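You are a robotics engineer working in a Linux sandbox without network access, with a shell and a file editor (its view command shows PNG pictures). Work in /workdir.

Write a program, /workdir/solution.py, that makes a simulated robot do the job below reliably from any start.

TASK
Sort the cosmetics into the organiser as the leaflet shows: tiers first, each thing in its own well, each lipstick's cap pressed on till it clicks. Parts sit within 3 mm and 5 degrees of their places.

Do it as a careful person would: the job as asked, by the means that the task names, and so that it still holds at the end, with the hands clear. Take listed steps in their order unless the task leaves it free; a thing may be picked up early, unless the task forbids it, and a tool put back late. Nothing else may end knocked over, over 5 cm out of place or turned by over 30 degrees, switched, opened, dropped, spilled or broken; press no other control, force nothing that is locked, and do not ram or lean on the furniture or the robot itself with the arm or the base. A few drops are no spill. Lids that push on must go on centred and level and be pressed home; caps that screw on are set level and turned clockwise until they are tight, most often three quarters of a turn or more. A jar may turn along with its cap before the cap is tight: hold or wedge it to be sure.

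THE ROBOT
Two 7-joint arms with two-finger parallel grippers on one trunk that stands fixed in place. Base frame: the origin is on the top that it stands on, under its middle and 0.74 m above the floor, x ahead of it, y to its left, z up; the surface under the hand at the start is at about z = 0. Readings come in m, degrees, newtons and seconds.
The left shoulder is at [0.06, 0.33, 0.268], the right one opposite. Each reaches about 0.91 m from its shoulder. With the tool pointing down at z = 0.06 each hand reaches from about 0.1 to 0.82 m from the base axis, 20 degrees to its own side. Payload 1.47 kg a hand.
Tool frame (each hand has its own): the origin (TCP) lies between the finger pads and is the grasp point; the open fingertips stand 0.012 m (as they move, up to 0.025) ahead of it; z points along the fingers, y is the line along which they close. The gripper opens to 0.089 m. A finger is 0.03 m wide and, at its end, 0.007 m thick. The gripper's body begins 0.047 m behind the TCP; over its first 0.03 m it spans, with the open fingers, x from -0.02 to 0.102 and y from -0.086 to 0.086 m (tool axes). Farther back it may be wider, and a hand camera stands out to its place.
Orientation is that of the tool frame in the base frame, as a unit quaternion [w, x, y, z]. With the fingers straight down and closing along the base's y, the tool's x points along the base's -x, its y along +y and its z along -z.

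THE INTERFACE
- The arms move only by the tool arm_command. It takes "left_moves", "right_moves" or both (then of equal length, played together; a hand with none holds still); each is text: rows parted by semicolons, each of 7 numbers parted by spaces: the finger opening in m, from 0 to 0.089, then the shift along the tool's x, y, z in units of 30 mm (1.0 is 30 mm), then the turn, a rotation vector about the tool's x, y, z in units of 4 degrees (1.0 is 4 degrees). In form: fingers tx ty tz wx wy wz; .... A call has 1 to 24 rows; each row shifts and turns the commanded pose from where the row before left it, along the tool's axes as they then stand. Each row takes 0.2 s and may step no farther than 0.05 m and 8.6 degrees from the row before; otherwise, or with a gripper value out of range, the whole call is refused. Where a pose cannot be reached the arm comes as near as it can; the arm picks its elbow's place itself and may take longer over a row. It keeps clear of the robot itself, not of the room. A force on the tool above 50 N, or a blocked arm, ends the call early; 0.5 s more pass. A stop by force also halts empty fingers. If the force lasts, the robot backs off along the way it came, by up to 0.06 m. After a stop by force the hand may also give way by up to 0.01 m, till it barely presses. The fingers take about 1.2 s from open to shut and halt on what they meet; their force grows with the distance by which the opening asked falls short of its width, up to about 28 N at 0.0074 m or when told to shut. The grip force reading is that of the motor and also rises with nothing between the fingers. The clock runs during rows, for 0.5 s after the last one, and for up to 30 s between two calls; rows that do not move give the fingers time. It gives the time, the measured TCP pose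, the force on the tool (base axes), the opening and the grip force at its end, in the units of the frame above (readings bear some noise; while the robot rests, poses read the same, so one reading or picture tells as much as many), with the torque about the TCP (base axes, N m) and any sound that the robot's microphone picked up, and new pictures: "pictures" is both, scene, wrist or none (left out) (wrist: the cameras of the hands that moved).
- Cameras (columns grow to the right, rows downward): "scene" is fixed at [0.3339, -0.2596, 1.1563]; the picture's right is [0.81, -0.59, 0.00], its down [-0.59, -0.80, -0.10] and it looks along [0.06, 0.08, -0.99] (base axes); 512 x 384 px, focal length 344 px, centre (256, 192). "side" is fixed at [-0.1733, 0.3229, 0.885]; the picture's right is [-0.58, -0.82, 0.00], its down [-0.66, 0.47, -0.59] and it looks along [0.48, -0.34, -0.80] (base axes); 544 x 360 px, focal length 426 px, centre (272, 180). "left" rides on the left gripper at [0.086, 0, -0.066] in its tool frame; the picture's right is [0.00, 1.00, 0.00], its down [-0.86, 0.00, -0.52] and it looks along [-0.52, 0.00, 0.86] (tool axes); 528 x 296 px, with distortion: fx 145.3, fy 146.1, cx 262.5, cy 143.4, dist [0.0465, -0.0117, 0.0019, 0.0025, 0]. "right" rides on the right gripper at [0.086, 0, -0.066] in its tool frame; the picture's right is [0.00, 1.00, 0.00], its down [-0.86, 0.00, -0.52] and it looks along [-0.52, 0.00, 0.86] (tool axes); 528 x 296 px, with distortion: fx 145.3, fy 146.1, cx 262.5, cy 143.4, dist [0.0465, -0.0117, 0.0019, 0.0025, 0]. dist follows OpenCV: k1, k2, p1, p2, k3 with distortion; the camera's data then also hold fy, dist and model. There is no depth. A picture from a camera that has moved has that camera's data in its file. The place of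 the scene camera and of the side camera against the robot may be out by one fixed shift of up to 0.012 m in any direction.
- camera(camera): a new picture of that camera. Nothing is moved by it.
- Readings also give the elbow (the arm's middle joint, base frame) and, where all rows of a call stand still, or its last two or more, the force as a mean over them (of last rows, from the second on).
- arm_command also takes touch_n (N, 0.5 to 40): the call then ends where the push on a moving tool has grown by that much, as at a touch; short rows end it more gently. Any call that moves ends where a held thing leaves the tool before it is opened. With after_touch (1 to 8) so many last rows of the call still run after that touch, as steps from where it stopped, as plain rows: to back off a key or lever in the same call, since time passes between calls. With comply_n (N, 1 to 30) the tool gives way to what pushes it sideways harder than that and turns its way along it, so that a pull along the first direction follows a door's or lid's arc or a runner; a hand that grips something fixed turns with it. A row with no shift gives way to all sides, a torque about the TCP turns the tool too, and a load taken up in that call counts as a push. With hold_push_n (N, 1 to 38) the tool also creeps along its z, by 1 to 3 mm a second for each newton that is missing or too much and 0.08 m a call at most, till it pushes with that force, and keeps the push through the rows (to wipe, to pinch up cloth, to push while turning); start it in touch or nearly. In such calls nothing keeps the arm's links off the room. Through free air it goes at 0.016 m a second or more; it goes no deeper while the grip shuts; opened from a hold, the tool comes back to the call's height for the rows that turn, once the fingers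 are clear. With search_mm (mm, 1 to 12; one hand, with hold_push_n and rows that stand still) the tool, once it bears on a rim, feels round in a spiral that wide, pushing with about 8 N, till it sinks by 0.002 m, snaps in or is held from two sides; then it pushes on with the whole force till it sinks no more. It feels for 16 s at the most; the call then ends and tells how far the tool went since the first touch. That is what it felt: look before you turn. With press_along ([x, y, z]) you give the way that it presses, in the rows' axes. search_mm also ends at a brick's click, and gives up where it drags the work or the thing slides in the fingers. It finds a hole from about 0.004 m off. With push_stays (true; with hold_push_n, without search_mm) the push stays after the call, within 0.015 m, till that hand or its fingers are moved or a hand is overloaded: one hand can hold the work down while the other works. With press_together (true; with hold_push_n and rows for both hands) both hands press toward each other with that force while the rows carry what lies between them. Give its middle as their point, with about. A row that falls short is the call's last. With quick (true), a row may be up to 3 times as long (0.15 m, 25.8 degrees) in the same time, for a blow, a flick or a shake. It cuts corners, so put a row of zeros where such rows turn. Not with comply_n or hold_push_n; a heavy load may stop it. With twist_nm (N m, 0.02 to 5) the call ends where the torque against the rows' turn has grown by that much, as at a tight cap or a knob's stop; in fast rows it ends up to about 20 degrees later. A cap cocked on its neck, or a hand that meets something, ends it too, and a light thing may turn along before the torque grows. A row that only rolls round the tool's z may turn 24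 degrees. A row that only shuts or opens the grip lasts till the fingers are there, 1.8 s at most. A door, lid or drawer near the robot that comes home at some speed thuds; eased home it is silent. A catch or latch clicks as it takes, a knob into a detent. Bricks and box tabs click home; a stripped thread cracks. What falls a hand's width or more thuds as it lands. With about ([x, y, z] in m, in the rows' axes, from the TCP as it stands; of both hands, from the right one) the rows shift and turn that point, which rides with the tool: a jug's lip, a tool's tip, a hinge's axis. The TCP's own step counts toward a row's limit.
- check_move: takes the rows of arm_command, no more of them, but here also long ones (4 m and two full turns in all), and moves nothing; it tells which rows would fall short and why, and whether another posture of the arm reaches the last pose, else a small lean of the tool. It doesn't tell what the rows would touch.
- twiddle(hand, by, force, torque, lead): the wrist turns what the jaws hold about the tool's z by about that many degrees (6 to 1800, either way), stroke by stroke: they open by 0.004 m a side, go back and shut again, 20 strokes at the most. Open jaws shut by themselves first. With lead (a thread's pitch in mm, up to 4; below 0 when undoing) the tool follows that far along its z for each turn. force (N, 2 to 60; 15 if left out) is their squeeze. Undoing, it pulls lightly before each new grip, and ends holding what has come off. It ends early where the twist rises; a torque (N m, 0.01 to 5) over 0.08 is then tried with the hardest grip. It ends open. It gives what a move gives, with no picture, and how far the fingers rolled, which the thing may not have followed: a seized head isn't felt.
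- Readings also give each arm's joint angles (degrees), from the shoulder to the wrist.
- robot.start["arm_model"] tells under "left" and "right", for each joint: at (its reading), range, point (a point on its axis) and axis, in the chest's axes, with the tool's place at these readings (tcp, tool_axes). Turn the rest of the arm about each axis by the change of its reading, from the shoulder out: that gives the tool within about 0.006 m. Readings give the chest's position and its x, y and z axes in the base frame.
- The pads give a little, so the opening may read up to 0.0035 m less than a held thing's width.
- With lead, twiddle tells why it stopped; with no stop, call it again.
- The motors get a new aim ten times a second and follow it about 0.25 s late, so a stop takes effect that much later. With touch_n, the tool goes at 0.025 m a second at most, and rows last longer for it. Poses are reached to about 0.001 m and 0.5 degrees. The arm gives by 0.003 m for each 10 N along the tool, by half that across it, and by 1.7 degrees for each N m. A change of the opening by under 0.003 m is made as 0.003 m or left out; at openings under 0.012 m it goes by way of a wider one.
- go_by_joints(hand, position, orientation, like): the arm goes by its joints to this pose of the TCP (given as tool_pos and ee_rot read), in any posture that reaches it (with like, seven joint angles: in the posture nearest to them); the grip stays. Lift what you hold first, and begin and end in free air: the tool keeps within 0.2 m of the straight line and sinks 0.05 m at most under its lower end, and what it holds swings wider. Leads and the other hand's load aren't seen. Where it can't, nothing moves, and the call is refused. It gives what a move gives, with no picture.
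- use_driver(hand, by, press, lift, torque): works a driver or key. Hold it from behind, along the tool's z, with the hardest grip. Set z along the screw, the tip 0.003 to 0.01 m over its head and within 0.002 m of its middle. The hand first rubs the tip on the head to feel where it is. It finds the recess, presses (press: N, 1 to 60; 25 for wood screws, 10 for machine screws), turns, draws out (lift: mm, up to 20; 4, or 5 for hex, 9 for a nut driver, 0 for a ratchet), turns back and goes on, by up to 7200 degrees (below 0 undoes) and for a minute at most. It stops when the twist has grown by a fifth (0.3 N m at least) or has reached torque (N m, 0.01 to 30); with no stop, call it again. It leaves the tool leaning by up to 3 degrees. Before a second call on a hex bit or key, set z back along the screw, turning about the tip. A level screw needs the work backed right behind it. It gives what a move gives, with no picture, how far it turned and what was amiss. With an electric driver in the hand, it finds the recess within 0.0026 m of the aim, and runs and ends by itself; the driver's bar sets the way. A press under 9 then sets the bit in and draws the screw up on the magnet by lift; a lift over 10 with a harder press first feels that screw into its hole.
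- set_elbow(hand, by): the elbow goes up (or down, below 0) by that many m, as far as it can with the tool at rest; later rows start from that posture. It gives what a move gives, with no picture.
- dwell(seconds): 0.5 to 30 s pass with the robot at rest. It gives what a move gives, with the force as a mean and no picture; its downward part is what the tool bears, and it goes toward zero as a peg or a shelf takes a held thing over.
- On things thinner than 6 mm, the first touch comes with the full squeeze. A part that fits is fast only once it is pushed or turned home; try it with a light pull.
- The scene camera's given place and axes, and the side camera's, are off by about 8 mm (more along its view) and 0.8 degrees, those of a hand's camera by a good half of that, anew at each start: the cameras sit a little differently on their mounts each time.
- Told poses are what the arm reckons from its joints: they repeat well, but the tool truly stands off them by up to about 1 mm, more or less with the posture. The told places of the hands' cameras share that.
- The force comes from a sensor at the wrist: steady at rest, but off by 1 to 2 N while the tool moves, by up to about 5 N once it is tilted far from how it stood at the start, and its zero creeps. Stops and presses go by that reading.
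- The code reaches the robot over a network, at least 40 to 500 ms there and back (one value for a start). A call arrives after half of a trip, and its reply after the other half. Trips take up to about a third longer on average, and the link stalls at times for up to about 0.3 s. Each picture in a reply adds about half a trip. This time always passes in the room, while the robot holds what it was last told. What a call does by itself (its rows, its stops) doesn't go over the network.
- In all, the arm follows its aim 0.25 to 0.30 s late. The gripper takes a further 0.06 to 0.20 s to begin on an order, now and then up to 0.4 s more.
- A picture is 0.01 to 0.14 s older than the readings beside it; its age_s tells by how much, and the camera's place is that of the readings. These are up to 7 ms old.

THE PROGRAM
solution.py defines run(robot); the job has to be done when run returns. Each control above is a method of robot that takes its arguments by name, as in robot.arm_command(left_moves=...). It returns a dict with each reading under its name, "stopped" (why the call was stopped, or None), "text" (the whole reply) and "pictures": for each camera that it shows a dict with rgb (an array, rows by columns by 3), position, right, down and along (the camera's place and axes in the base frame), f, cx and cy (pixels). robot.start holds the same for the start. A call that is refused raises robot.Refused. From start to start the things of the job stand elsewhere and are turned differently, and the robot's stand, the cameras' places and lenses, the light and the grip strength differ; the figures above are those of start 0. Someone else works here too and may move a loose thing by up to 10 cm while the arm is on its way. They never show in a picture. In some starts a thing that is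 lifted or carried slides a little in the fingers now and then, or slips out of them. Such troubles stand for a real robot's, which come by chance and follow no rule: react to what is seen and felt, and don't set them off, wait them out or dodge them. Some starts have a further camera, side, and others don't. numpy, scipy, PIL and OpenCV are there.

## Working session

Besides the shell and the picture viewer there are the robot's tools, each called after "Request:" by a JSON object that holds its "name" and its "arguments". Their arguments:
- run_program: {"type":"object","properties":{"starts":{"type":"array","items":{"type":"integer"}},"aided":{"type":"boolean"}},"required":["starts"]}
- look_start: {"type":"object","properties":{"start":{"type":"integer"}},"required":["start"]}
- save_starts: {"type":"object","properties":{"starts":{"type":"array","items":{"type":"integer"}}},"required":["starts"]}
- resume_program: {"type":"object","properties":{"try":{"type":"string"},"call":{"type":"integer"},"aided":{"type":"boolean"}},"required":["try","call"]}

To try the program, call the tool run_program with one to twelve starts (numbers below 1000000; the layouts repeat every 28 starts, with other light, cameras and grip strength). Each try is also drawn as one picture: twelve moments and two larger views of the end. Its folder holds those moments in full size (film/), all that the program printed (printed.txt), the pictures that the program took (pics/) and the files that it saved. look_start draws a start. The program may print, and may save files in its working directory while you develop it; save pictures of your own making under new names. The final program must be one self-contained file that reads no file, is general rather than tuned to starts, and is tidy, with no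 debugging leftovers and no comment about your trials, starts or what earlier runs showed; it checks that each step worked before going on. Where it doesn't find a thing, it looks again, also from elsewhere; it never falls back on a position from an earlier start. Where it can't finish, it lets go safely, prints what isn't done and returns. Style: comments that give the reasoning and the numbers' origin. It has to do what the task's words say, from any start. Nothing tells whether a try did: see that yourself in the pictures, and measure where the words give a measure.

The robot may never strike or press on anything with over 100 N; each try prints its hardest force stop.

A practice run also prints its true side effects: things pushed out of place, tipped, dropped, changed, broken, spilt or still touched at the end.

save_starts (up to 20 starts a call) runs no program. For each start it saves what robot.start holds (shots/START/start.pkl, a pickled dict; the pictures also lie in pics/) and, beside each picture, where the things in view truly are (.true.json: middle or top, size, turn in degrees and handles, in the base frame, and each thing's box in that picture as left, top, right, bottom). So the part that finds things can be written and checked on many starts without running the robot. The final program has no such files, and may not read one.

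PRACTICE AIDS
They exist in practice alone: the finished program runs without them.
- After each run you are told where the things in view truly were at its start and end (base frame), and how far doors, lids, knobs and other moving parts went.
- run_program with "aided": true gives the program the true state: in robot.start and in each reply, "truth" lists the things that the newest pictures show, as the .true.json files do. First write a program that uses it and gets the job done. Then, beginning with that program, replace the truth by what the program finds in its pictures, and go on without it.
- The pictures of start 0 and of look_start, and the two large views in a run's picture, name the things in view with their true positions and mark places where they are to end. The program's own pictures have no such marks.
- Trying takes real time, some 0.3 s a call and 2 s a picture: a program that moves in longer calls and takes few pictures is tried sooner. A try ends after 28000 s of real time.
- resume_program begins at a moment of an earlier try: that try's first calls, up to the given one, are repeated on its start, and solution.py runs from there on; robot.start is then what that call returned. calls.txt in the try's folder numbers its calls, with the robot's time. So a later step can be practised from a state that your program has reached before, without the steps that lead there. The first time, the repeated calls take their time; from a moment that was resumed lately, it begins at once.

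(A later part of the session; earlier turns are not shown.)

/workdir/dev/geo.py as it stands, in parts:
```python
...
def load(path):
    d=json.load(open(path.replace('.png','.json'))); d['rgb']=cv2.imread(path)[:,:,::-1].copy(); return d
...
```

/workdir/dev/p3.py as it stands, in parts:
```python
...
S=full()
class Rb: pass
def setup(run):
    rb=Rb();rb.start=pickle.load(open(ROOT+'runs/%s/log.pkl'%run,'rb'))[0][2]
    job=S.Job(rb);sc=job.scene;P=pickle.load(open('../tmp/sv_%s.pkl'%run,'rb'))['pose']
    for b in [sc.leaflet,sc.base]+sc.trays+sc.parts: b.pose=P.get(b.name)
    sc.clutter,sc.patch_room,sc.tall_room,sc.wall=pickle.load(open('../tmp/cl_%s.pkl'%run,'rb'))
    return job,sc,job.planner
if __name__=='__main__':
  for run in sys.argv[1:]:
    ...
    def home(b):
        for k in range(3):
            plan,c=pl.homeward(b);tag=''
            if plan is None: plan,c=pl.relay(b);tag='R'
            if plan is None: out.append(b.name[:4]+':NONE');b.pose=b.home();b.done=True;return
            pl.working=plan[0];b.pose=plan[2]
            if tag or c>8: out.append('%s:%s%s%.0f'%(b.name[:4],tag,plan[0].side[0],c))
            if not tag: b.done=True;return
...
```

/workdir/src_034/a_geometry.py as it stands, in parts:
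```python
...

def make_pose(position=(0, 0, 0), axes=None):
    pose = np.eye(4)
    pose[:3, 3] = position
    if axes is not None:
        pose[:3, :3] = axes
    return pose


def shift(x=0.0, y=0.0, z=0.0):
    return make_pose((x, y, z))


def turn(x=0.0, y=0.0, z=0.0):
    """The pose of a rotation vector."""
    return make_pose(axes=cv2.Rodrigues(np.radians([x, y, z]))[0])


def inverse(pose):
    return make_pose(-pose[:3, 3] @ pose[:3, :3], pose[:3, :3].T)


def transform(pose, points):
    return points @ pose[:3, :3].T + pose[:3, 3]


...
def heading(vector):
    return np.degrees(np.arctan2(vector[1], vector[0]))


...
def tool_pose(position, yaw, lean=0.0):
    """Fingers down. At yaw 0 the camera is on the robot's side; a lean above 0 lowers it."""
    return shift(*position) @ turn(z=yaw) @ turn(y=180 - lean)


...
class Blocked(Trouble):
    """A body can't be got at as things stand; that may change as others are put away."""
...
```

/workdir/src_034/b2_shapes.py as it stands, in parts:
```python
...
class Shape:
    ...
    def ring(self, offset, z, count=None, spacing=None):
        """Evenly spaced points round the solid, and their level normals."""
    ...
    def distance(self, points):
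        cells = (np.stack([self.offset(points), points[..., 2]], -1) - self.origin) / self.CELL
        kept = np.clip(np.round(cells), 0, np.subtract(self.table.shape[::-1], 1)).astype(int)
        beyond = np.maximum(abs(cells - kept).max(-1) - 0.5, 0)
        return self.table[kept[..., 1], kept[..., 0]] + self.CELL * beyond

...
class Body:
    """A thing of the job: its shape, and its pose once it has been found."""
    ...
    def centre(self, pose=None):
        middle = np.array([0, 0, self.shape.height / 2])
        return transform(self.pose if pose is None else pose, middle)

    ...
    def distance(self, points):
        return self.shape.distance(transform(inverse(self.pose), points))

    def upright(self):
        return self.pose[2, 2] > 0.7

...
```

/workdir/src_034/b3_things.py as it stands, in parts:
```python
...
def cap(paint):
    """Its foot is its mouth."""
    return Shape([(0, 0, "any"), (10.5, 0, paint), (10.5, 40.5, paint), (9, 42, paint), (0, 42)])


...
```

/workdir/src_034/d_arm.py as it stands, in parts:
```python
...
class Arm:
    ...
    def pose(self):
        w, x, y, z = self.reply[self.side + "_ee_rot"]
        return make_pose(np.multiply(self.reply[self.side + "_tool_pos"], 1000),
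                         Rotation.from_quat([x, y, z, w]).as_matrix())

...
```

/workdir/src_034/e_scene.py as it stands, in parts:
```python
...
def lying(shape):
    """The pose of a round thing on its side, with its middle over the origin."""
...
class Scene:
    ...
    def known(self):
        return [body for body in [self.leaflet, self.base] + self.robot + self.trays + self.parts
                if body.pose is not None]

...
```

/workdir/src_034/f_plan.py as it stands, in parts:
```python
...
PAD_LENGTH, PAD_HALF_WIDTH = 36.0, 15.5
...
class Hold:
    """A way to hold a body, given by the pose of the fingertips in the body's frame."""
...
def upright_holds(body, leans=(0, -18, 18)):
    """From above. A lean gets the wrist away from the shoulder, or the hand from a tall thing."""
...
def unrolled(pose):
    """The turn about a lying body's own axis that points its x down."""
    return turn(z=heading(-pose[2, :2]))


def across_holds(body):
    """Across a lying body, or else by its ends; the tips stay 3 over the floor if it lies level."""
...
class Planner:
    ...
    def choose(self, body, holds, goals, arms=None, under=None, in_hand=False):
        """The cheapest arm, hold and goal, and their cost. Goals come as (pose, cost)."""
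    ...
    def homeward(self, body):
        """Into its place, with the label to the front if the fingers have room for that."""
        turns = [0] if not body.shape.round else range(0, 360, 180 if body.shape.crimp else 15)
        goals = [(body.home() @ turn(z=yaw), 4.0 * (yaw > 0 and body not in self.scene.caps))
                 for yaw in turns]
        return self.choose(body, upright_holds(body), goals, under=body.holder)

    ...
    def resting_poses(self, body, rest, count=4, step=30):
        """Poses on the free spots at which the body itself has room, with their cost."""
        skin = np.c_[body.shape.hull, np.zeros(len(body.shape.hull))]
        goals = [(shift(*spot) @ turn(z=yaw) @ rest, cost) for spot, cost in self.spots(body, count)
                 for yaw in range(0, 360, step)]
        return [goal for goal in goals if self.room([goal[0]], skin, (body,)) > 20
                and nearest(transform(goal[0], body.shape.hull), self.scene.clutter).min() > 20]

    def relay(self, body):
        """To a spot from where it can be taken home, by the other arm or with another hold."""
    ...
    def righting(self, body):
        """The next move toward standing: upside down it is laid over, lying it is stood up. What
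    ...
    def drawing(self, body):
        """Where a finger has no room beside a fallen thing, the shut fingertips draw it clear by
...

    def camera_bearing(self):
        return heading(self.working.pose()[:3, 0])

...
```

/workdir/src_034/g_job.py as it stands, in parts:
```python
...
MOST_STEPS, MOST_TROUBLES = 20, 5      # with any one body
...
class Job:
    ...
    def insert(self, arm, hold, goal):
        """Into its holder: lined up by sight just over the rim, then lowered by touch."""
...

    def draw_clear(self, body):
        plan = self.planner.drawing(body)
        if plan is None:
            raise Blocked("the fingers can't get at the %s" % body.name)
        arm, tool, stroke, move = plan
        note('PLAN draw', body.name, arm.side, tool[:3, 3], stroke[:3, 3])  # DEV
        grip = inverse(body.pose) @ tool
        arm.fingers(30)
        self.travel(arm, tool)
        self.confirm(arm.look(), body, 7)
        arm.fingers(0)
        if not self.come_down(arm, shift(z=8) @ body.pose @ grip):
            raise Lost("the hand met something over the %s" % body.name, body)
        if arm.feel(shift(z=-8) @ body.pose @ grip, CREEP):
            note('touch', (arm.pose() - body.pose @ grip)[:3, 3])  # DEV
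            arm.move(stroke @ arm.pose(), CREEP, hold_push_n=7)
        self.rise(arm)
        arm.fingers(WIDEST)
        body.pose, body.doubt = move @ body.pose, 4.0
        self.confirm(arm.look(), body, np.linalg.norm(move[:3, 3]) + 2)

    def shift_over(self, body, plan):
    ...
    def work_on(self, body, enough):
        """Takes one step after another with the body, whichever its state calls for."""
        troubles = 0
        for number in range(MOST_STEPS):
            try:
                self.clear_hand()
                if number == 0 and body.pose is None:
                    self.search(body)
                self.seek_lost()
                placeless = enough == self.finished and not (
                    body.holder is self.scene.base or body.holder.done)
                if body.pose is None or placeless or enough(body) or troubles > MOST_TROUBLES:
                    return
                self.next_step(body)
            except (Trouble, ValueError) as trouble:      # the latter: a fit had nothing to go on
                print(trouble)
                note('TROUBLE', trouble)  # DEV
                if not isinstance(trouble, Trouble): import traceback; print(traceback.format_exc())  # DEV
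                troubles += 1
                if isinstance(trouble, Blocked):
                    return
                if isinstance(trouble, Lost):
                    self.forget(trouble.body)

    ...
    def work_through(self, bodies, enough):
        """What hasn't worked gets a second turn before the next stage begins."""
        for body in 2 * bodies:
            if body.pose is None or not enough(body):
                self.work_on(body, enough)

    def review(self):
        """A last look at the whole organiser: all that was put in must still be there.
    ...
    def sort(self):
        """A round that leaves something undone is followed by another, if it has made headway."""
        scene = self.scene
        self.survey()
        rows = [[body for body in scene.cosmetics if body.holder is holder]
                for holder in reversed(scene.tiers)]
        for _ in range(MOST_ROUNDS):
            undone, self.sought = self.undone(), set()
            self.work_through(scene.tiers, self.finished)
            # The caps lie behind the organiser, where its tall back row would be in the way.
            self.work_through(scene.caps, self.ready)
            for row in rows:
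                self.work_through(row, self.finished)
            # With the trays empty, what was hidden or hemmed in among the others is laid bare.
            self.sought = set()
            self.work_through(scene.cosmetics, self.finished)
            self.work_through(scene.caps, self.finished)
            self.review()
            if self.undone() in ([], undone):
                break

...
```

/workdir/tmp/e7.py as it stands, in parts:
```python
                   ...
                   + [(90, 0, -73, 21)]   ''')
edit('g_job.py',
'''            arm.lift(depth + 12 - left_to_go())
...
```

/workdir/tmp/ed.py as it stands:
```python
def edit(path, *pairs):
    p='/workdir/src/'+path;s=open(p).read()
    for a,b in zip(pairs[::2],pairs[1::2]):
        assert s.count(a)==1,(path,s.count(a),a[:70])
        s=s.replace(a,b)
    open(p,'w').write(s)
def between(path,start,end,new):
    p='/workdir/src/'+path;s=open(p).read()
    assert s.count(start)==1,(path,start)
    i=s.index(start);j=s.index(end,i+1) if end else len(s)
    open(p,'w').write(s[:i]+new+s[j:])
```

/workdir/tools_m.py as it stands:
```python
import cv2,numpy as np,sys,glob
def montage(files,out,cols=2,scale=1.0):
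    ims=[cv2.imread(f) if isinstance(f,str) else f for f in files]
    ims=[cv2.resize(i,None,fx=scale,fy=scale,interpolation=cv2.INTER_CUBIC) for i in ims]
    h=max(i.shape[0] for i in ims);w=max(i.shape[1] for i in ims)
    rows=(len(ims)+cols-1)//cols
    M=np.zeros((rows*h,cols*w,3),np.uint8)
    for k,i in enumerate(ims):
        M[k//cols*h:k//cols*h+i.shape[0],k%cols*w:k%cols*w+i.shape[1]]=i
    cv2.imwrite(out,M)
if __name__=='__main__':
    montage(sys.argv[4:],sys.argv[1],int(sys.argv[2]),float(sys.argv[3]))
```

View /workdir/runs/034_start122/film.png

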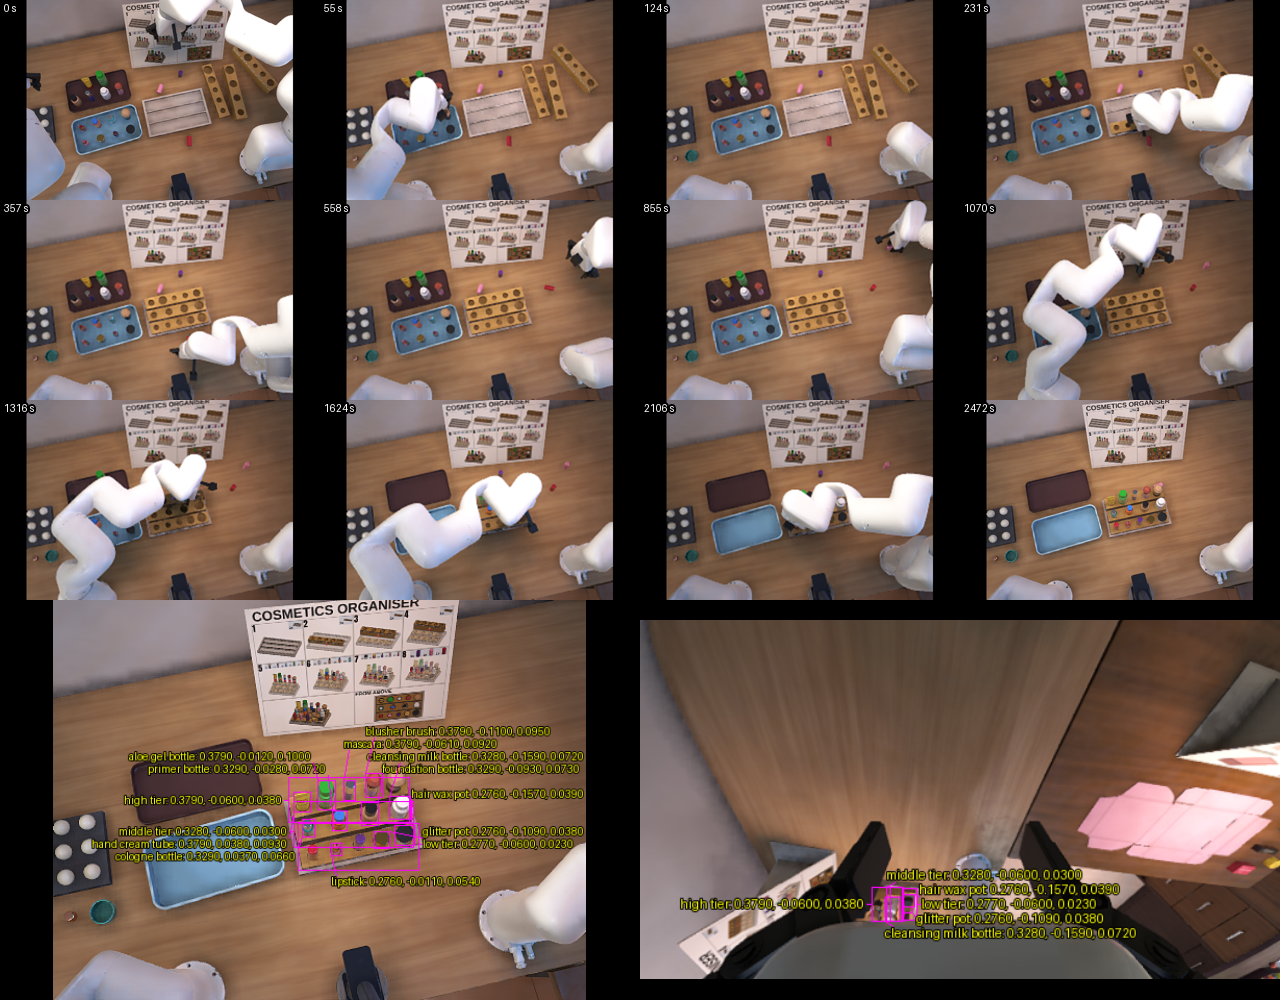

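```bash
cd /workdir; cat > dev/at2.py <<'E'
# at2.py SIZE RUN x,y,z radius n1,n2,.. : crops of a final-build run's pictures round a point
import sys,json,glob,cv2,numpy as np
sys.path.insert(0,'/workdir')
from tools_m import montage
size=int(sys.argv[1]);ims=[]
for arg in sys.argv[2:]:
  run,p,rad,ns=arg.split(':');p=np.array(eval(p),float)/1000;rad=float(rad)/1000
  fs=sorted(glob.glob('/workdir/runs/%s/pics/*.png'%run),key=lambda f:int(f.split('/')[-1].split('_')[0]))
  if ns.startswith('-'): fs=fs[int(ns):]
  else: fs=[f for f in fs if f.split('/')[-1].split('_')[0].lstrip('0') in ns.split(',')]
  for f in fs:
    d=json.load(open(f[:-3]+'json'));im=cv2.imread(f)
    R=np.array([d['right'],d['down'],d['along']]);q=R@(p-d['position'])
    if q[2]<=0: continue
    u=np.array([d['cx'],d['cy']])+d['f']*q[:2]/q[2];r=rad*d['f']/q[2];sc=size/2/r
    im=np.clip(im*min(2.5,130/im.mean()),0,255).astype(np.uint8)
    c=cv2.warpAffine(im,np.array([[sc,0,size/2-u[0]*sc],[0,sc,size/2-u[1]*sc]]),(size,size),flags=cv2.INTER_CUBIC)
    cv2.putText(c,run[9:]+' '+f.split('/')[-1][:-4],(4,16),0,.5,(0,255,255),1);ims.append(c)
cols=1300//size
while len(ims)%cols: ims.append(0*ims[0])
cv2.imwrite('/workdir/tmp/a.png',np.vstack([np.hstack(ims[i:i+cols]) for i in range(0,len(ims),cols)]))
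E
python3 dev/at2.py 420 034_start122:328,-60,50:150:1318,1325,1334,1342,1393,1397,1401,1407,1311
```

```text
(no output)
```

View /workdir/tmp/a.png

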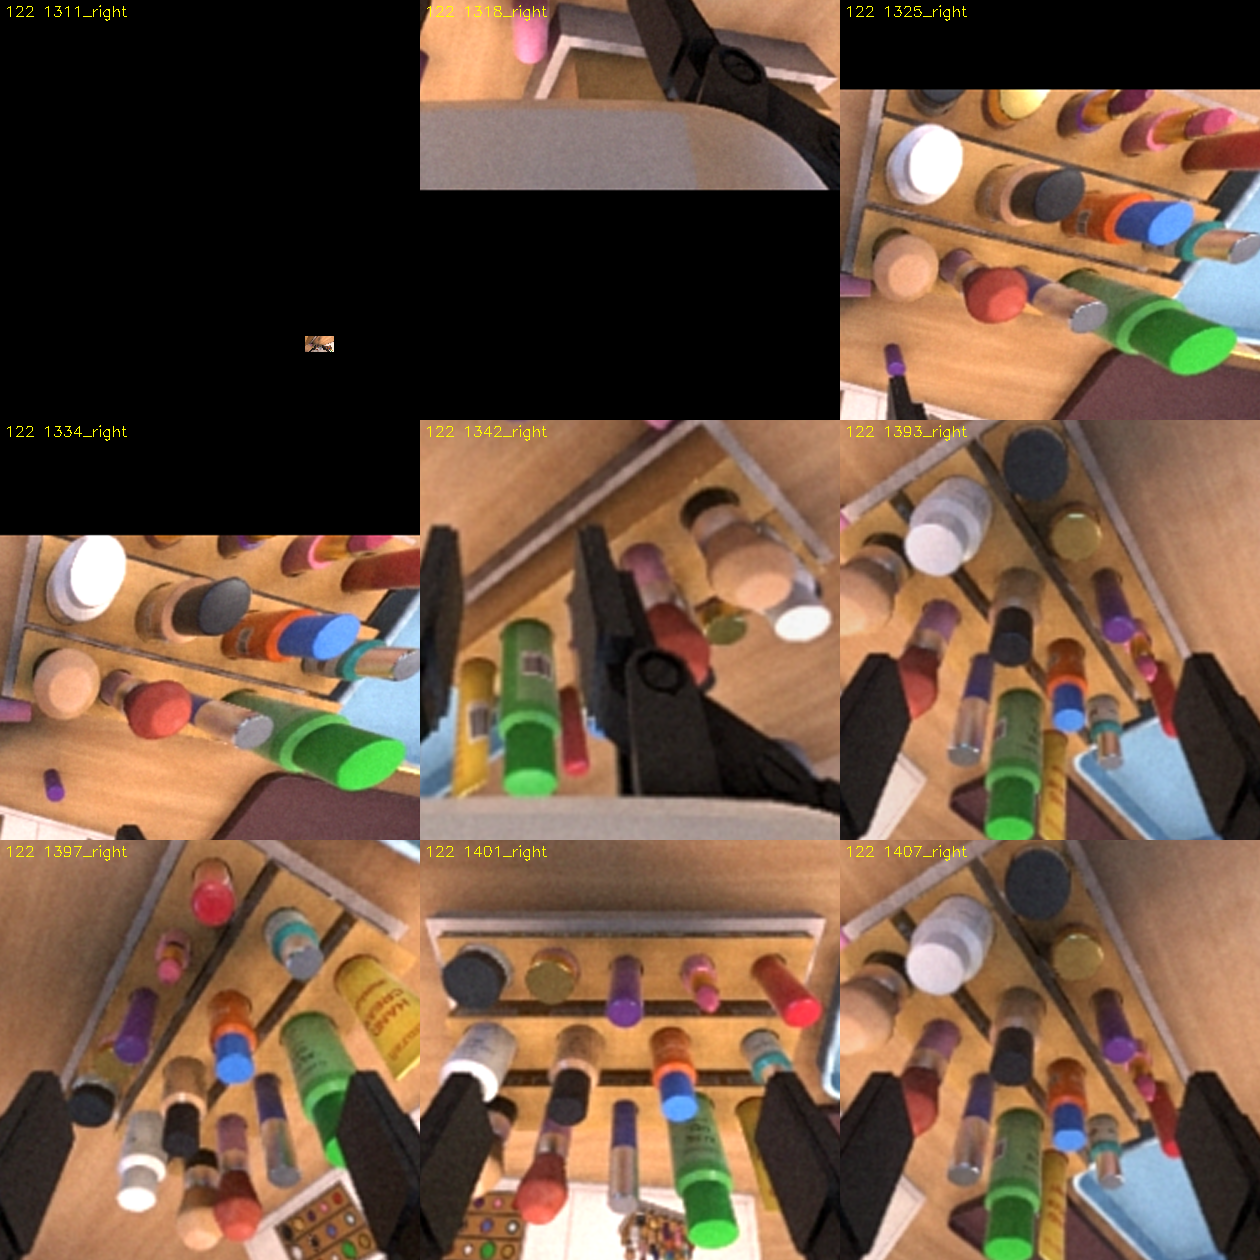

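```bash
cd /workdir; python3 dev/at2.py 420 034_start122:420,-185,12:90:1303,1311,1318,1325,1334,1342,1346,1351,1298; sed -n 1,86p src/b3_things.py
```

```text
# ---------------------------------------------------------------------------------------------
# The things of the job. Sizes were measured in close pictures from the hand cameras, and the
# wells' depths by touch. Which thing goes where is read off the leaflet.
# ---------------------------------------------------------------------------------------------

def bottle(*rows, crimp=0):
    """A round thing from (radius, height, colour) rows, closed at the foot and on top."""
    return Shape([(0, 0, rows[0][2]), *rows, (0, rows[-1][1])], crimp=crimp)


def lipstick(paint):
    bullet = paint + " bullet"
    return bottle((10.5, 0, paint), (10.5, 34, paint), (7.8, 34, "any"), (7.8, 52, "any"),
                  (5.9, 52, bullet), (5.8, 62, bullet), (1.8, 70, bullet))


def cap(paint):
    """Its foot is its mouth."""
    return Shape([(0, 0, "any"), (10.5, 0, paint), (10.5, 40.5, paint), (9, 42, paint), (0, 42)])


COSMETICS = {
    "tube": bottle((13, 0, "red"), (13, 22, "yellow"), (0.8, 98, "yellow"), crimp=16),
    "aloe": bottle((17.5, 0, "aloe"), (17.5, 83, "green"), (13.5, 87, "green"),
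                   (13.5, 112, "green")),
    "mascara": bottle((9.5, 0, "navy"), (9.5, 61, "any"), (9.5, 96, "silver")),
    "blusher": bottle((11.7, 0, "rose"), (11.7, 50, "any"), (11.4, 64, "rust"), (10.2, 65, "rust"),
                      (15.6, 88.5, "rust"), (12.7, 97.3, "rust"), (7.6, 102, "rust")),
    "kabuki": bottle((15, 0, "black"), (15, 34, "any"), (15, 48, "peach"), (13.6, 48.8, "peach"),
                     (19.5, 71.5, "peach"), (15.8, 79, "peach"), (10, 83, "peach")),
    "cologne": bottle((12.5, 0, "teal"), (12.5, 45.6, "teal"), (8.7, 50.4, "any"),
                      (8.7, 72, "silver")),
    "primer": bottle((14, 0, "orange"), (14, 56, "orange"), (10.5, 60.3, "blue"),
                     (10.5, 84, "blue")),
    "foundation": bottle((16, 0, "beige"), (16, 52, "beige"), (11.6, 57, "black"),
                         (11.6, 86, "black")),
    "milk": bottle((18, 0, "white"), (18, 58.3, "white"), (13, 63.6, "white"), (13, 84, "white")),
    "red lipstick": lipstick("red"),
    "pink lipstick": lipstick("pink"),
    "purple lipstick": lipstick("purple"),
    "glitter": bottle((15.5, 0, "rose"), (15.5, 22.4, "gold"), (15.5, 37, "gold")),
    "wax": bottle((18.5, 0, "grey"), (18.5, 25.5, "black"), (18.5, 40, "black")),
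}

# How far over its foot the fingertips take each thing, best first: high enough to stay out of
# the well, and where the pads meet a straight part. Brushes are taken by their handles.
TIP_HEIGHTS = {
    "tube": (50, 58), "aloe": (91, 60), "mascara": (68, 45), "blusher": (35, 60),
    "kabuki": (22, 50), "cologne": (53, 28), "primer": (63, 36), "foundation": (62, 32),
    "milk": (42, 66), "lipstick": (20,), "glitter": (20,), "wax": (22,), "cap": (20,),
}

# Each tier: its height, its wells' depth, its slot's y in the base, and its wells from left to
# right. In a tier's frame, and the base's, x runs to the right and the labels face -y.
TIERS = {
    "low tier": (25, 16, -50.9,
                 ["red lipstick", "pink lipstick", "purple lipstick", "glitter", "wax"]),
    "middle tier": (40, 20, 0.0, ["cologne", "primer", "foundation", "milk"]),
    "high tier": (55, 21, 50.9, ["tube", "aloe", "mascara", "blusher", "kabuki"]),
}
WELL_PLAY = 0.7        # a well's radius over that of its thing's foot
BASE_FLOOR = 10.0
SIGHT_BIAS = 0.4       # a tier lined up by sight alone stands so far left of its slot's middle
CAP_SEAT = 34.0        # a cap's mouth over its lipstick's foot, once it has clicked
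SLEEVE_TOP = 52.0      # where a cap that is a little out catches on its way down


def wells(names):
    return zip(np.linspace(-97.5, 97.5, len(names)), names)


def tier(height, names):
    corners = [line_mark((x, y, 0), (x, y, height), 8) for x in (-125, 125) for y in (-23, 23)]
    rims = [circle_mark(x, height, COSMETICS[name].rows[1, 0] + WELL_PLAY)
            for x, name in wells(names)]
    return Shape([(-23, 0, "ochre"), (0, 0, "ochre"), (0, height, "ochre"), (-23, height)],
                 half=(125, 23), marks=corners + rims)


BASE = Shape([(0, 0, "stone"), (0, 22, "stone"), (-9, 22, "stone"), (-9, BASE_FLOOR, "stone"),
              (-83.2, BASE_FLOOR)], half=(134.8, 83.2), border=30,
             marks=[line_mark((-115, y, 22), (115, y, 22), 10) for y in (-26.8, -23.8, 23.8, 26.8)])
BLUE_TRAY = Shape([(-7, 0, "sky"), (0, 26, "sky"), (-6.5, 26, "sky"), (-11, 3, "sky"), (-78.5, 3)],
                  half=(141.5, 78.5), corner=29, border=30)
DARK_TRAY = Shape([(-3, 0, "maroon"), (0, 14, "maroon"), (-4, 14, "maroon"), (-7, 4, "maroon"),
                   (-74, 4)], half=(138.5, 74), corner=23, border=30)
```

View /workdir/tmp/a.png

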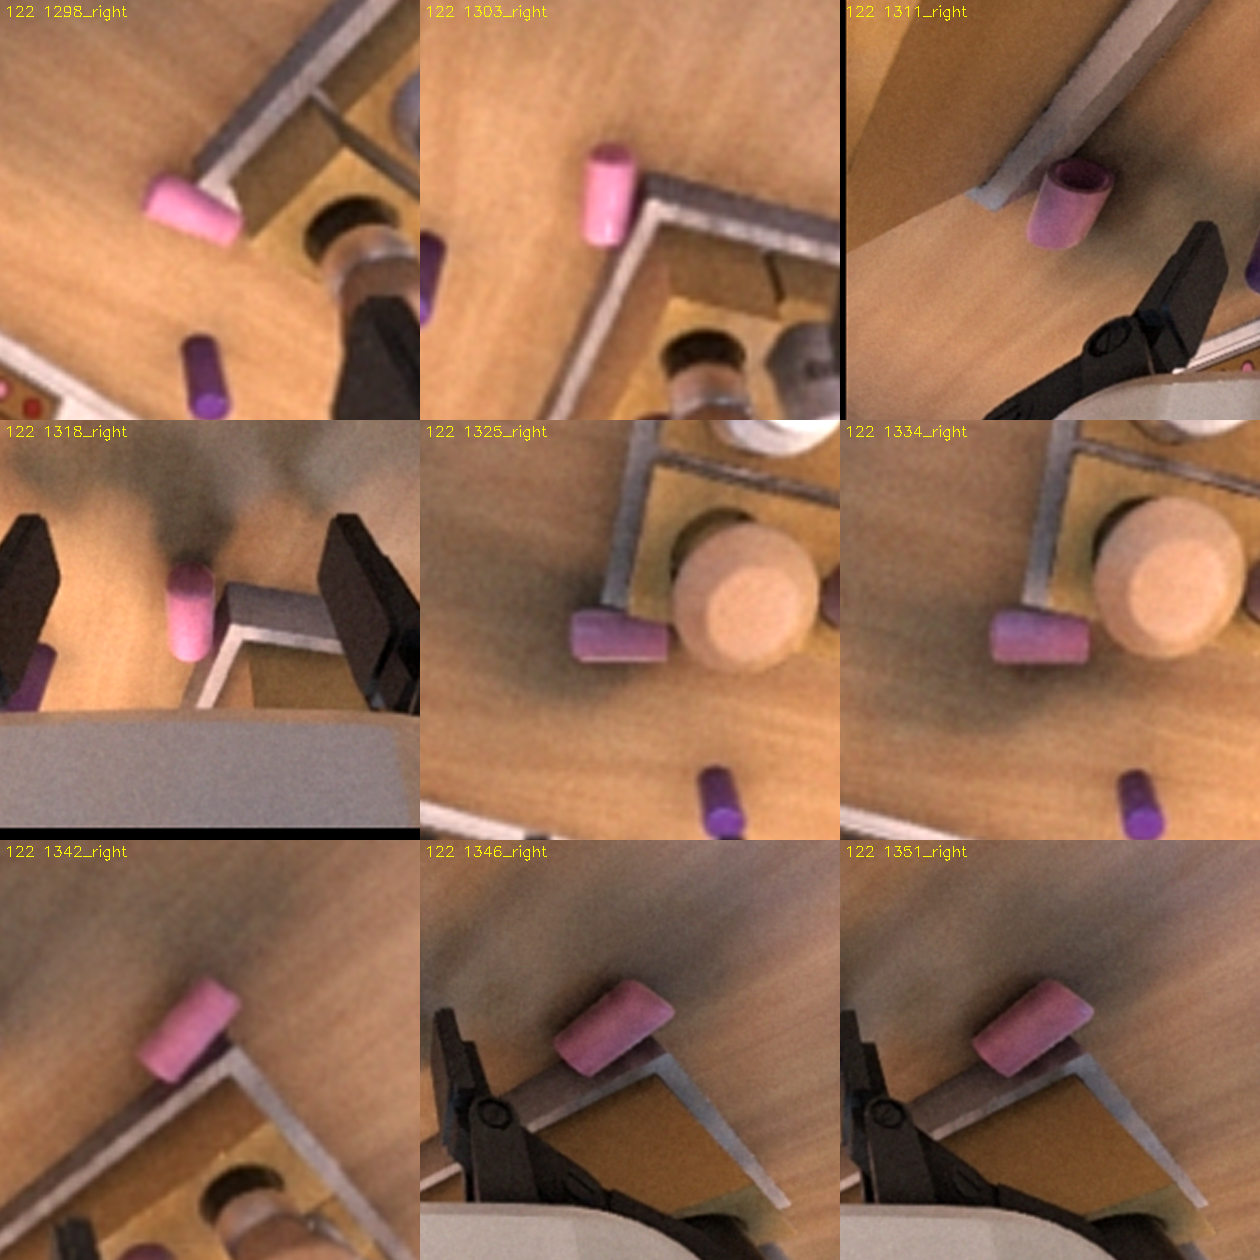

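```bash
cd /workdir; python3 build.py; cat src/b2_shapes.py | sed -n 1,162p; cat dev/g12.py | head -50
```

```text
2551 lines
# ---------------------------------------------------------------------------------------------
# Shapes
# ---------------------------------------------------------------------------------------------

class Shape:
    """A solid swept round an outline, which is a point for round things or else a rectangle.

    The profile goes up the outside and over the top. Its rows are (offset from the outline,
    height, colour from there to the next row). With a crimp, the outline is drawn out along x
    toward the top, as on a tube. Marks are further edges, each a pair of points and tangents.
    A border is a band so wide round the top's outline that must not have the top's colour.
    """

    CELL, APRON = 0.5, 40.0     # the grid of the distance table, and how far it reaches out

    def __init__(self, profile, half=(0, 0), corner=0, crimp=0, marks=(), border=0):
        self.half, self.corner, self.crimp = np.array(half, float), corner, crimp
        self.rows = np.array([row[:2] for row in profile], float)
        self.paints = [row[2] for row in profile[:-1]]
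        self.height = self.rows[:, 1].max()
        self.radius = self.rows[:, 0].max()
        self.round = not self.half.any()
        self.reach = np.hypot(np.linalg.norm(self.half) + self.radius + crimp, self.height / 2)
        self.spacing = 3.0 if self.round else 8.0
        self._make_skin(border)
        self._make_edges(marks)
        self._make_table()

    def _half_at(self, z):
        drawn = np.interp(z, [self.rows[-3, 1], self.height], [0, self.crimp]) if self.crimp else 0
        return self.half[0] + drawn, self.half[1]

    def ring(self, offset, z, count=None, spacing=None):
        """Evenly spaced points round the solid, and their level normals."""
        corner = max(self.corner + offset, 0.01)
        angles = np.radians(np.add.outer([0, 90, 180, 270], np.linspace(0, 90, 19))).ravel()
        normals = np.c_[np.cos(angles), np.sin(angles)]
        signs = np.repeat([[1, 1], [-1, 1], [-1, -1], [1, -1]], 19, axis=0)
        centres = signs * (np.add(self._half_at(z), offset) - corner)
        loop = np.c_[centres + corner * normals, normals]
        loop = np.r_[loop, loop[:1]]
        along = np.r_[0, np.cumsum(np.linalg.norm(np.diff(loop[:, :2], axis=0), axis=1))]
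        count = count or max(3, round(along[-1] / spacing))
        stops = (np.arange(count) + 0.5) / count * along[-1]
        x, y, nx, ny = (np.interp(stops, along, column) for column in loop.T)
        return np.c_[x, y, np.full(count, z)], unit(np.c_[nx, ny, np.zeros(count)])

    def _make_skin(self, border):
        """Points spread over the surface, each with its normal, its area and its paint."""
        spacing = 4.5 if self.round else self.half.min() / 3.5
        skin, bands = [], list(zip(self.rows, self.rows[1:], self.paints))
        if border:
            bands.append((np.array([border, self.height]), np.array([1, self.height]),
                          "not " + self.paints[-1]))
        for start, end, paint in bands:
            length, (out, up) = np.linalg.norm(end - start), unit(end - start)
            count = max(1, round(length / spacing))
            for offset, z in start + np.outer((np.arange(count) + 0.5) / count, end - start):
                points, level = self.ring(offset, z, spacing=spacing)
                area = np.linalg.norm(points[1] - points[0]) * length / count
                skin.append(np.c_[points, level * up + [0, 0, -out],
                                  np.tile([area, PAINT_INDEX[paint]], (len(points), 1))])
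        skin = np.vstack(skin)
        self.skin, self.normals = skin[:, :3], skin[:, 3:6]
        self.areas, self.skin_paints = skin[:, 6], skin[:, 7].astype(int)

    def _make_edges(self, marks):
        """Rings where the paint changes or the profile bends, and the marks."""
        edges, ways = list(marks), unit(np.diff(self.rows, axis=0))
        for k in range(len(self.rows) - 1):
            if self.rows[k, 0] + self.half.min() > 0 and (
                    k == 0 or self.paints[k] != self.paints[k - 1] or ways[k] @ ways[k - 1] < 0.8):
                points, level = self.ring(*self.rows[k], spacing=self.spacing)
                edges.append((points, np.cross([0, 0, 1], level)))
        self.edge_points, self.edge_tangents = (np.vstack(part) for part in zip(*edges))
        rings = np.array([self.ring(*row, count=48)[0] for row in self.rows])
        self.hull = rings[:, ::2].reshape(-1, 3)
        tall = (np.diff(self.rows[:, 1]) > 2.5) & self.round
        self.walls = rings[:-1][tall], rings[1:][tall]

    def _make_table(self):
        """The signed distance from the surface, over offset and height."""
        self.origin = np.array([-self.half.min(), -self.APRON])
        size = ((np.array([self.radius, self.height]) + self.APRON - self.origin) / self.CELL)
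        inside = np.zeros(size[::-1].astype(int), np.uint8)
        outline = np.r_[[[self.origin[0], self.rows[0, 1]]], self.rows]
        cv2.fillPoly(inside, [np.round((outline - self.origin) / self.CELL).astype(np.int32)], 1)
        self.table = self.CELL * (cv2.distanceTransform(1 - inside, cv2.DIST_L2, 5)
                                  - cv2.distanceTransform(inside, cv2.DIST_L2, 5) + inside)

    def offset(self, points):
        half_x, half_y = self._half_at(points[..., 2])
        x = abs(points[..., 0]) - half_x + self.corner
        y = abs(points[..., 1]) - half_y + self.corner
        return (np.hypot(np.maximum(x, 0), np.maximum(y, 0))
                + np.minimum(np.maximum(x, y), 0) - self.corner)

    def distance(self, points):
        cells = (np.stack([self.offset(points), points[..., 2]], -1) - self.origin) / self.CELL
        kept = np.clip(np.round(cells), 0, np.subtract(self.table.shape[::-1], 1)).astype(int)
        beyond = np.maximum(abs(cells - kept).max(-1) - 0.5, 0)
        return self.table[kept[..., 1], kept[..., 0]] + self.CELL * beyond

    def edges(self, eye):
        """Edge points and tangents as seen from the eye: the fixed ones and the walls' outline."""
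        lower, upper = self.walls
        across = np.roll(lower + upper, -1, axis=1) - np.roll(lower + upper, 1, axis=1)
        facing = (np.cross(across, upper - lower) * (eye - lower)).sum(-1)
        following = np.roll(facing, -1, axis=1)
        points, tangents = [self.edge_points], [self.edge_tangents]
        for wall, k in zip(*np.nonzero(facing * following < 0)):
            part = facing[wall, k] / (facing[wall, k] - following[wall, k])
            line = line_mark(*((1 - part) * ring[wall, k] + part * ring[wall, (k + 1) % 48]
                               for ring in (lower, upper)), spacing=self.spacing)
            points.append(line[0])
            tangents.append(line[1])
        return np.vstack(points), np.vstack(tangents)


def line_mark(start, end, spacing):
    way = np.subtract(end, start)
    count = max(1, round(np.linalg.norm(way) / spacing))
    return start + np.outer((np.arange(count) + 0.5) / count, way), np.tile(unit(way), (count, 1))


def circle_mark(x, z, radius):
    angles = np.linspace(0, 2 * np.pi, 20, endpoint=False)
    out = np.c_[np.cos(angles), np.sin(angles), 0 * angles]
    return [x, 0, z] + radius * out, np.cross([0, 0, 1], out)


class Body:
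    """A thing of the job: its shape, and its pose once it has been found."""

    def __init__(self, name, shape, holder=None, seat=None):
        self.name, self.shape = name, shape
        self.holder, self.seat = holder, seat    # the body that it belongs in, and its pose in that
        self.pose = None
        self.doubt = 4.0                         # how far the pose may be out
        self.last_place = None                   # where it was when it went missing
        self.moved = False                       # whether it has ever gone missing
        self.hunches = []                        # (merit, point) of what looks somewhat like it
        self.done = False                        # whether it has been seen to sit in its place
        self.clicked = False                     # whether it has been heard to snap home

    def centre(self, pose=None):
        middle = np.array([0, 0, self.shape.height / 2])
        return transform(self.pose if pose is None else pose, middle)

    def top(self):
        return transform(self.pose, self.shape.hull)[:, 2].max()

    def distance(self, points):
        return self.shape.distance(transform(inverse(self.pose), points))

    def upright(self):
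        return self.pose[2, 2] > 0.7

    def home(self):
        return self.holder.pose @ self.seat


from f4 import *
S.note=lambda *a:None
cases=[('029_start57','foundation',1386,1425,(440,430),100),('029_start57','foundation',1251,1283,(453,345),180),('029_start58','kabuki',804,831,(303,-548),100),('029_start58','kabuki',1641,1677,(292,-545),100)]
for run,name,a,z,mid,rad in [cases[int(k)] for k in sys.argv[1:]]:
    R=Run(run);views,job=views_of(R,a,z);sc=job.scene;b=sc.by[name];b.pose=None;b.moved=True
    j0=R.job(110);sc.first_views=[R.view(k,job)[0] for k in R.looks()[:20]];j0.scene.note_clutter(sc.first_views);sc.clutter,sc.patch_room=j0.scene.clutter,j0.scene.patch_room
    cells=S.grid_points(*S.REACHED,5.0);cells=cells[np.linalg.norm(cells[:,:2]-mid,axis=1)<rad];so=sc.share_out
    print(run,name,len(views))
    def spy(of,least):
        for m,_,p in sorted(of,key=lambda o:-o[0])[:3]:
            ce=S.likeness(S.sightings(views,b,p,sc.known()),p[None])[:,0]
            print('  %.2f/%.2f'%(m,least),ce.round(2),b.centre(p).round(0),p[:3,2].round(2),sc.vacant(b,p))
        print('  --');so(of,least)
    sc.share_out=spy;sc.find_round(views,[b],cells,0.85)
```

```bash
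cd /workdir/dev; cat > m1.py <<'E'
# how often a fallen thing near the full organiser has no plan
from p3 import *
import collections
S.note=lambda *a:None
def cases(sc,b,rng,kind):
    rest=S.lying(b.shape);others=[o for o in sc.known() if o is not b];sk=b.shape.skin
    def clear(p): return min(o.distance(S.transform(p,sk)).min() for o in others)
    for _ in range(4000):
        if kind=='on':
            t=sc.tiers[rng.integers(3)];p=t.pose@S.shift(rng.uniform(-115,115),rng.uniform(-23,23),t.shape.height+.3)@S.turn(z=rng.uniform(0,360))@rest
            if clear(p)>-0.8: return p
            continue
        o={'base':sc.base,'tray':sc.trays[rng.integers(2)],'leaf':sc.leaflet}[kind]
        if o is None or o.pose is None: return None
        if kind=='leaf':
            F=o.pose@S.inverse(S.LEAFLET_REST);pt=S.transform(F,np.array([rng.uniform(-200,200),-75,0]));n=-F[:3,1]
        else:
            P,N=o.shape.ring(0,0,400);k=rng.integers(400);pt=S.transform(o.pose,P[k]);n=o.pose[:3,:3]@N[k]
        yaw=S.heading(n)+90+rng.choice([0,180])+rng.choice([0,0,rng.uniform(-40,40)])
        for d in np.arange(5,60,1.):
            p=S.shift(*(pt+n*d)[:2])@S.turn(z=yaw)@rest
            if o.distance(S.transform(p,sk)).min()>-0.3: break
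        p=S.shift(*n*rng.choice([0,0,rng.uniform(0,10)]))@p
        if clear(p)>-0.8: return p
def fill(sc,name):
    for b in sc.tiers+sc.cosmetics: b.pose,b.done=b.home(),True
    for c in sc.caps: c.pose,c.done=c.home(),True
    b={x.name:x for x in sc.parts}[name];b.done=False
    if 'lipstick' in name or name in('glitter','wax'):
        for k,c in enumerate(sc.caps): c.pose,c.done=S.shift(400,-560-60*k),False
    return b
def chain(pl,b):
    tags=''
    for k in range(5):
        plan=pl.righting(b)
        if plan: return tags+'ok'
        plan=pl.drawing(b)
        if plan is None: return tags+'NONE'
        tags+='d';b.pose=plan[3]@b.pose
    return tags+'NONE'
if __name__=='__main__':
    name,n=sys.argv[1].replace('_',' '),int(sys.argv[2]);T=collections.defaultdict(collections.Counter);t=time.time()
    for run in sys.argv[3:]:
        job,sc,pl=setup(run);rng=np.random.default_rng(int(run[9:]))
        for kind in ('base','base','on','tray','leaf'):
            for _ in range(n):
                b=fill(sc,name);b.pose=None;p=cases(sc,b,rng,kind)
                if p is None: continue
                b.pose=p;r=chain(pl,b);T[kind][r]+=1
                if 'NONE' in r and os.environ.get('V'): print(run[9:],kind,r,S.transform(S.inverse(sc.base.pose),b.centre(p)).round(),round(S.heading((S.inverse(sc.base.pose)@p)[:3,2])),flush=True)
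    print(name,{k:dict(v) for k,v in T.items()},'t%.0f'%(time.time()-t))
E
(V=1 OMP_NUM_THREADS=1 timeout 560 python3 m1.py pink_cap 3 021_start36 026_start53 030_start110 > ../tmp/o1.txt 2>&1 &  V=1 OMP_NUM_THREADS=1 timeout 560 python3 m1.py pink_cap 3 021_start42 021_start51 028_start60 > ../tmp/o2.txt 2>&1; wait); cat ../tmp/o1.txt ../tmp/o2.txt
```

```text
36 base NONE [-23.  97.  10.] -180
36 base NONE [-147.  -41.   10.] 90
36 base NONE [ 12. 100.  10.] 0
36 base NONE [-145.  -78.   10.] -90
36 base NONE [-145.  -58.   10.] -90
36 on NONE [12. 68. 76.] -46
36 on NONE [-83. -68.  46.] 19
36 on NONE [-75. -71.  46.] 99
36 tray NONE [-457.  -57.   10.] -86
36 tray NONE [-299. -112.   10.] 4
36 tray NONE [-156.  -42.   10.] -86
36 leaf NONE [243. 226.  10.] 2
53 base NONE [125.  95.  10.] -14
53 base NONE [ 20. 103.  10.] 0
53 base NONE [64. 97. 10.] 170
53 on NONE [-53. -22.  61.] -18
53 on NONE [  3. -22.  61.] 26
53 on NONE [-64. -17.  61.] 150
53 tray NONE [-412.  -15.   10.] 23
110 base NONE [-145.  -36.   10.] -90
110 base NONE [-145.  -45.   10.] -90
110 on NONE [-8.  6. 61.] -62
110 on NONE [-62.   5.  61.] -110
110 on NONE [ 66. -19.  61.] -106
110 leaf NONE [175. 228.  10.] 176
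pink cap {'base': {'NONE': 10, 'dok': 3, 'ok': 5}, 'on': {'NONE': 9}, 'tray': {'NONE': 4, 'dok': 1, 'ok': 4}, 'leaf': {'NONE': 2, 'ok': 7}} t122
42 base NONE [-152.  -36.   10.] 112
42 on NONE [-65.  -4.  61.] -53
42 on NONE [-61. -20.  61.] 101
42 on NONE [-87.  72.  76.] -33
42 tray NONE [-349.  -97.   10.] 171
42 tray NONE [-281.  289.   10.] 162
51 base NONE [ 30. -93.  10.] 0
51 on NONE [-14.  29.  76.] 111
51 on NONE [-72. -48.  46.] 59
51 on NONE [ 16. -19.  61.] 143
51 tray NONE [-381. -220.   10.] 155
51 tray NONE [-182. -113.   10.] -31
60 on NONE [-14. -69.  46.] 155
60 on NONE [-60. -11.  61.] 102
60 on NONE [30. 38. 76.] -41
60 leaf NONE [265. 233.  10.] -180
60 leaf NONE [254. 233.  10.] -180
pink cap {'base': {'dok': 1, 'ddok': 1, 'ok': 14, 'NONE': 2}, 'on': {'NONE': 9}, 'tray': {'dok': 1, 'NONE': 4, 'ok': 3, 'ddok': 1}, 'leaf': {'ok': 5, 'dok': 2, 'NONE': 2}} t144
```

```bash
cd /workdir/tmp; grep -n "def tool_pose" -A8 ../src/a_geometry.py; python3 - <<'E'
from ed import *
between('f_plan.py','def across_holds(body):','def rolling_holds','''def across_holds(body):
    """Across a lying body, or else by its ends; the tips stay 3 over the floor if it lies level.

    Beside a wall the pads take it off their middle, so far that they still cover its axis.
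    """
    height, holds = body.shape.height, []
    level = lying(body.shape) @ unrolled(lying(body.shape)) @ inverse(unrolled(body.pose))
    places = [(0, aside * height) for aside in (0, -0.25, 0.25)]
    if height < 60:
        places += [(90, aside) for aside in (0, -7, 7, -11, 11)]
    x, y, z = transform(level, np.array([0, 0, height / 2]))
    for (yaw, aside), back, lean in itertools.product(places, (0, 180), (0, -25, 25, -45)):
        slant = np.sin(np.radians(lean))
        tips = tool_pose((x, y, 0), yaw + back, lean) @ shift(x=aside - 10 * slant)
        tips[2, 3] = max(z - 12, 3) + PAD_HALF_WIDTH * abs(slant)
        holds.append(Hold(body, inverse(level) @ tips, yaw / 45 + abs(aside) / 6 + abs(lean) / 8))
    return holds


''')
E
cd ..; python3 build.py; cd dev
(V=1 OMP_NUM_THREADS=1 timeout 560 python3 m1.py pink_cap 3 021_start36 026_start53 030_start110 > ../tmp/o1.txt 2>&1 &  V=1 OMP_NUM_THREADS=1 timeout 560 python3 m1.py pink_cap 3 021_start42 021_start51 028_start60 > ../tmp/o2.txt 2>&1; wait); cat ../tmp/o1.txt ../tmp/o2.txt | grep -v " on NONE"
```

```text
72:def tool_pose(position, yaw, lean=0.0):
73-    """Fingers down. At yaw 0 the camera is on the robot's side; a lean above 0 lowers it."""
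74-    return shift(*position) @ turn(z=yaw) @ turn(y=180 - lean)
75-
76-
77-def tool_yaw(pose):
78-    return heading(pose[:3, 1]) - 90
79-
80-
2556 lines
36 base NONE [-147.  -41.   10.] 90
36 base NONE [-145.  -78.   10.] -90
36 tray NONE [-457.  -57.   10.] -86
36 tray NONE [-156.  -42.   10.] -86
53 base NONE [125.  95.  10.] -14
53 base NONE [64. 97. 10.] 170
53 on dNONE [-64. -17.  61.] 150
53 tray NONE [-412.  -15.   10.] 23
110 base NONE [-145.  -36.   10.] -90
110 base NONE [-145.  -45.   10.] -90
pink cap {'base': {'ok': 12, 'NONE': 6}, 'on': {'NONE': 7, 'ok': 1, 'dNONE': 1}, 'tray': {'NONE': 3, 'ok': 6}, 'leaf': {'ok': 9}} t161
42 tray NONE [-349.  -97.   10.] 171
51 base NONE [ 30. -93.  10.] 0
pink cap {'base': {'ok': 17, 'NONE': 1}, 'on': {'NONE': 9}, 'tray': {'ok': 7, 'NONE': 1, 'dok': 1}, 'leaf': {'ok': 9}} t164
```

```bash
cd /workdir/tmp; python3 - <<'E'
from ed import *
between('f_plan.py','def across_holds(body):','def rolling_holds','''def across_holds(body):
    """Across a lying body, or else by its ends; the tips stay 3 over the floor if it lies level.

    Beside a wall the pads take a short thing off their middle, though they still cover its axis.
    """
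    height, holds = body.shape.height, []
    level = lying(body.shape) @ unrolled(lying(body.shape)) @ inverse(unrolled(body.pose))
    places = [(height / 2, 0, 0), (height / 4, 0, 0)]
    if height < 60:
        places[1:] = [(z, 0, 0) for z in (3, height - 3)]
        places += [(height / 2, 90, aside) for aside in (0, -7, 7, -11, 11)]
    for (z, yaw, aside), back, lean in itertools.product(places, (0, 180), (0, -25, 25, -45)):
        x, y, z = transform(level, np.array([0, 0, z]))
        slant = np.sin(np.radians(lean))
        tips = tool_pose((x, y, 0), yaw + back, lean) @ shift(x=aside - 10 * slant)
        tips[2, 3] = max(z - 12, 3) + PAD_HALF_WIDTH * abs(slant)
        cost = yaw / 45 + (abs(x) + abs(aside)) / 8 + abs(lean) / 8
        holds.append(Hold(body, inverse(level) @ tips, cost))
    return holds


''')
edit('f_plan.py','''    def camera_bearing(self):''','''    def hindrances(self, body):
        """The things that must come out of their wells again before the fingers get at the body.
        The nearest ones are thought away, and then back one by one for as long as a way stays."""
        def free():
            if body.upright():
                goals = self.resting_poses(body, np.eye(4), 1, 90)
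                return self.choose(body, upright_holds(body), goals)[0]
            return self.righting(body) or self.drawing(body)

        capped = [cap.holder for cap in self.scene.caps if cap.done]
        near = sorted((other for other in self.scene.cosmetics
                       if other.done and other not in capped and body.shape.round),
                      key=lambda other: -np.linalg.norm((other.centre() - body.centre())[:2]))[-9:]
        poses, needed = [other.pose for other in near], []
        for other in near:
            other.pose = None
        if near and free():
            for other, other.pose in zip(near, poses):
                if not free():
                    other.pose = None
                    needed.append(other)
        for other, pose in zip(near, poses):
            other.pose = pose
        return needed

    def camera_bearing(self):''')
edit('f_plan.py','''            for other, other.pose in zip(near, poses):
''','''            for other, pose in zip(near, poses):
                other.pose = pose
''')
edit('g_job.py','''        plan = self.planner.drawing(body)
        if plan is None:
            raise Blocked("the fingers can't get at the %s" % body.name)
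        arm, tool''','''        plan = self.planner.drawing(body)
        if plan is None:
            self.make_room(body)
            return
        arm, tool''','''    def draw_clear(self, body):''','''    def make_room(self, body):
        """Takes out one of the things that hem the body in, the tallest first, till later."""
        for other in sorted(self.planner.hindrances(body), key=Body.top, reverse=True):
            plan = self.planner.relay(other)
            if plan:
                other.done = False
                self.shift_over(other, plan)
                return
        raise Blocked("the fingers can't get at the %s" % body.name)

    def draw_clear(self, body):''',
'''                placeless = enough == self.finished and not (
                    body.holder is self.scene.base or body.holder.done)
                if body.pose is None or placeless or enough(body) or troubles > MOST_TROUBLES:
                    return
''','''                if body.pose is None or enough(body) or troubles > MOST_TROUBLES:
                    return
                if enough == self.finished and body.upright() and not (
                        body.holder is self.scene.base or body.holder.done):
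                    return
''',
'''            self.work_through(scene.caps, self.finished)
            self.review()''','''            # What has made room for a fallen cap goes back after it.
            self.work_through(scene.caps + scene.cosmetics, self.finished)
            self.review()''')
E
cd ..; python3 build.py; cd dev; python3 - <<'E'
s=open('m1.py').read()
s=s.replace('''        if plan is None: return tags+'NONE'
''','''        if plan is None:
            for o in sorted(pl.hindrances(b),key=S.Body.top,reverse=True):
                plan=pl.relay(o)
                if plan: o.pose,o.done=plan[2],False;tags+='r';out.append(o);break
            else: return tags+'NONE'
            continue
''').replace("for k in range(5):","out=[]\n    for k in range(12):").replace("if plan: return tags+'ok'","""if plan:
            b.pose=None
            for o in [o for o in pl.scene.cosmetics if o in out]:
                if pl.homeward(o)[0] is None: tags+='(NONE back %s)'%o.name
                o.pose,o.done=o.home(),True
            return tags+'ok'""")
s=s.replace("    if 'lipstick' in name","    if 'cap' in name: sc.caps[2].pose,sc.caps[2].done=S.shift(400,-620),False\n    if 'lipstick' in name")
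open('m1.py','w').write(s)
E
(V=1 OMP_NUM_THREADS=1 timeout 3000 python3 m1.py pink_cap 3 021_start36 026_start53 030_start110 > ../tmp/o1.txt 2>&1 &  V=1 OMP_NUM_THREADS=1 timeout 3000 python3 m1.py pink_cap 3 021_start42 021_start51 028_start60 > ../tmp/o2.txt 2>&1; wait); cat ../tmp/o1.txt ../tmp/o2.txt
```

```text
2597 lines
Still running in the background as job /tmp/bash_jobs.1000/572685005fd3 (pid 14183).
```

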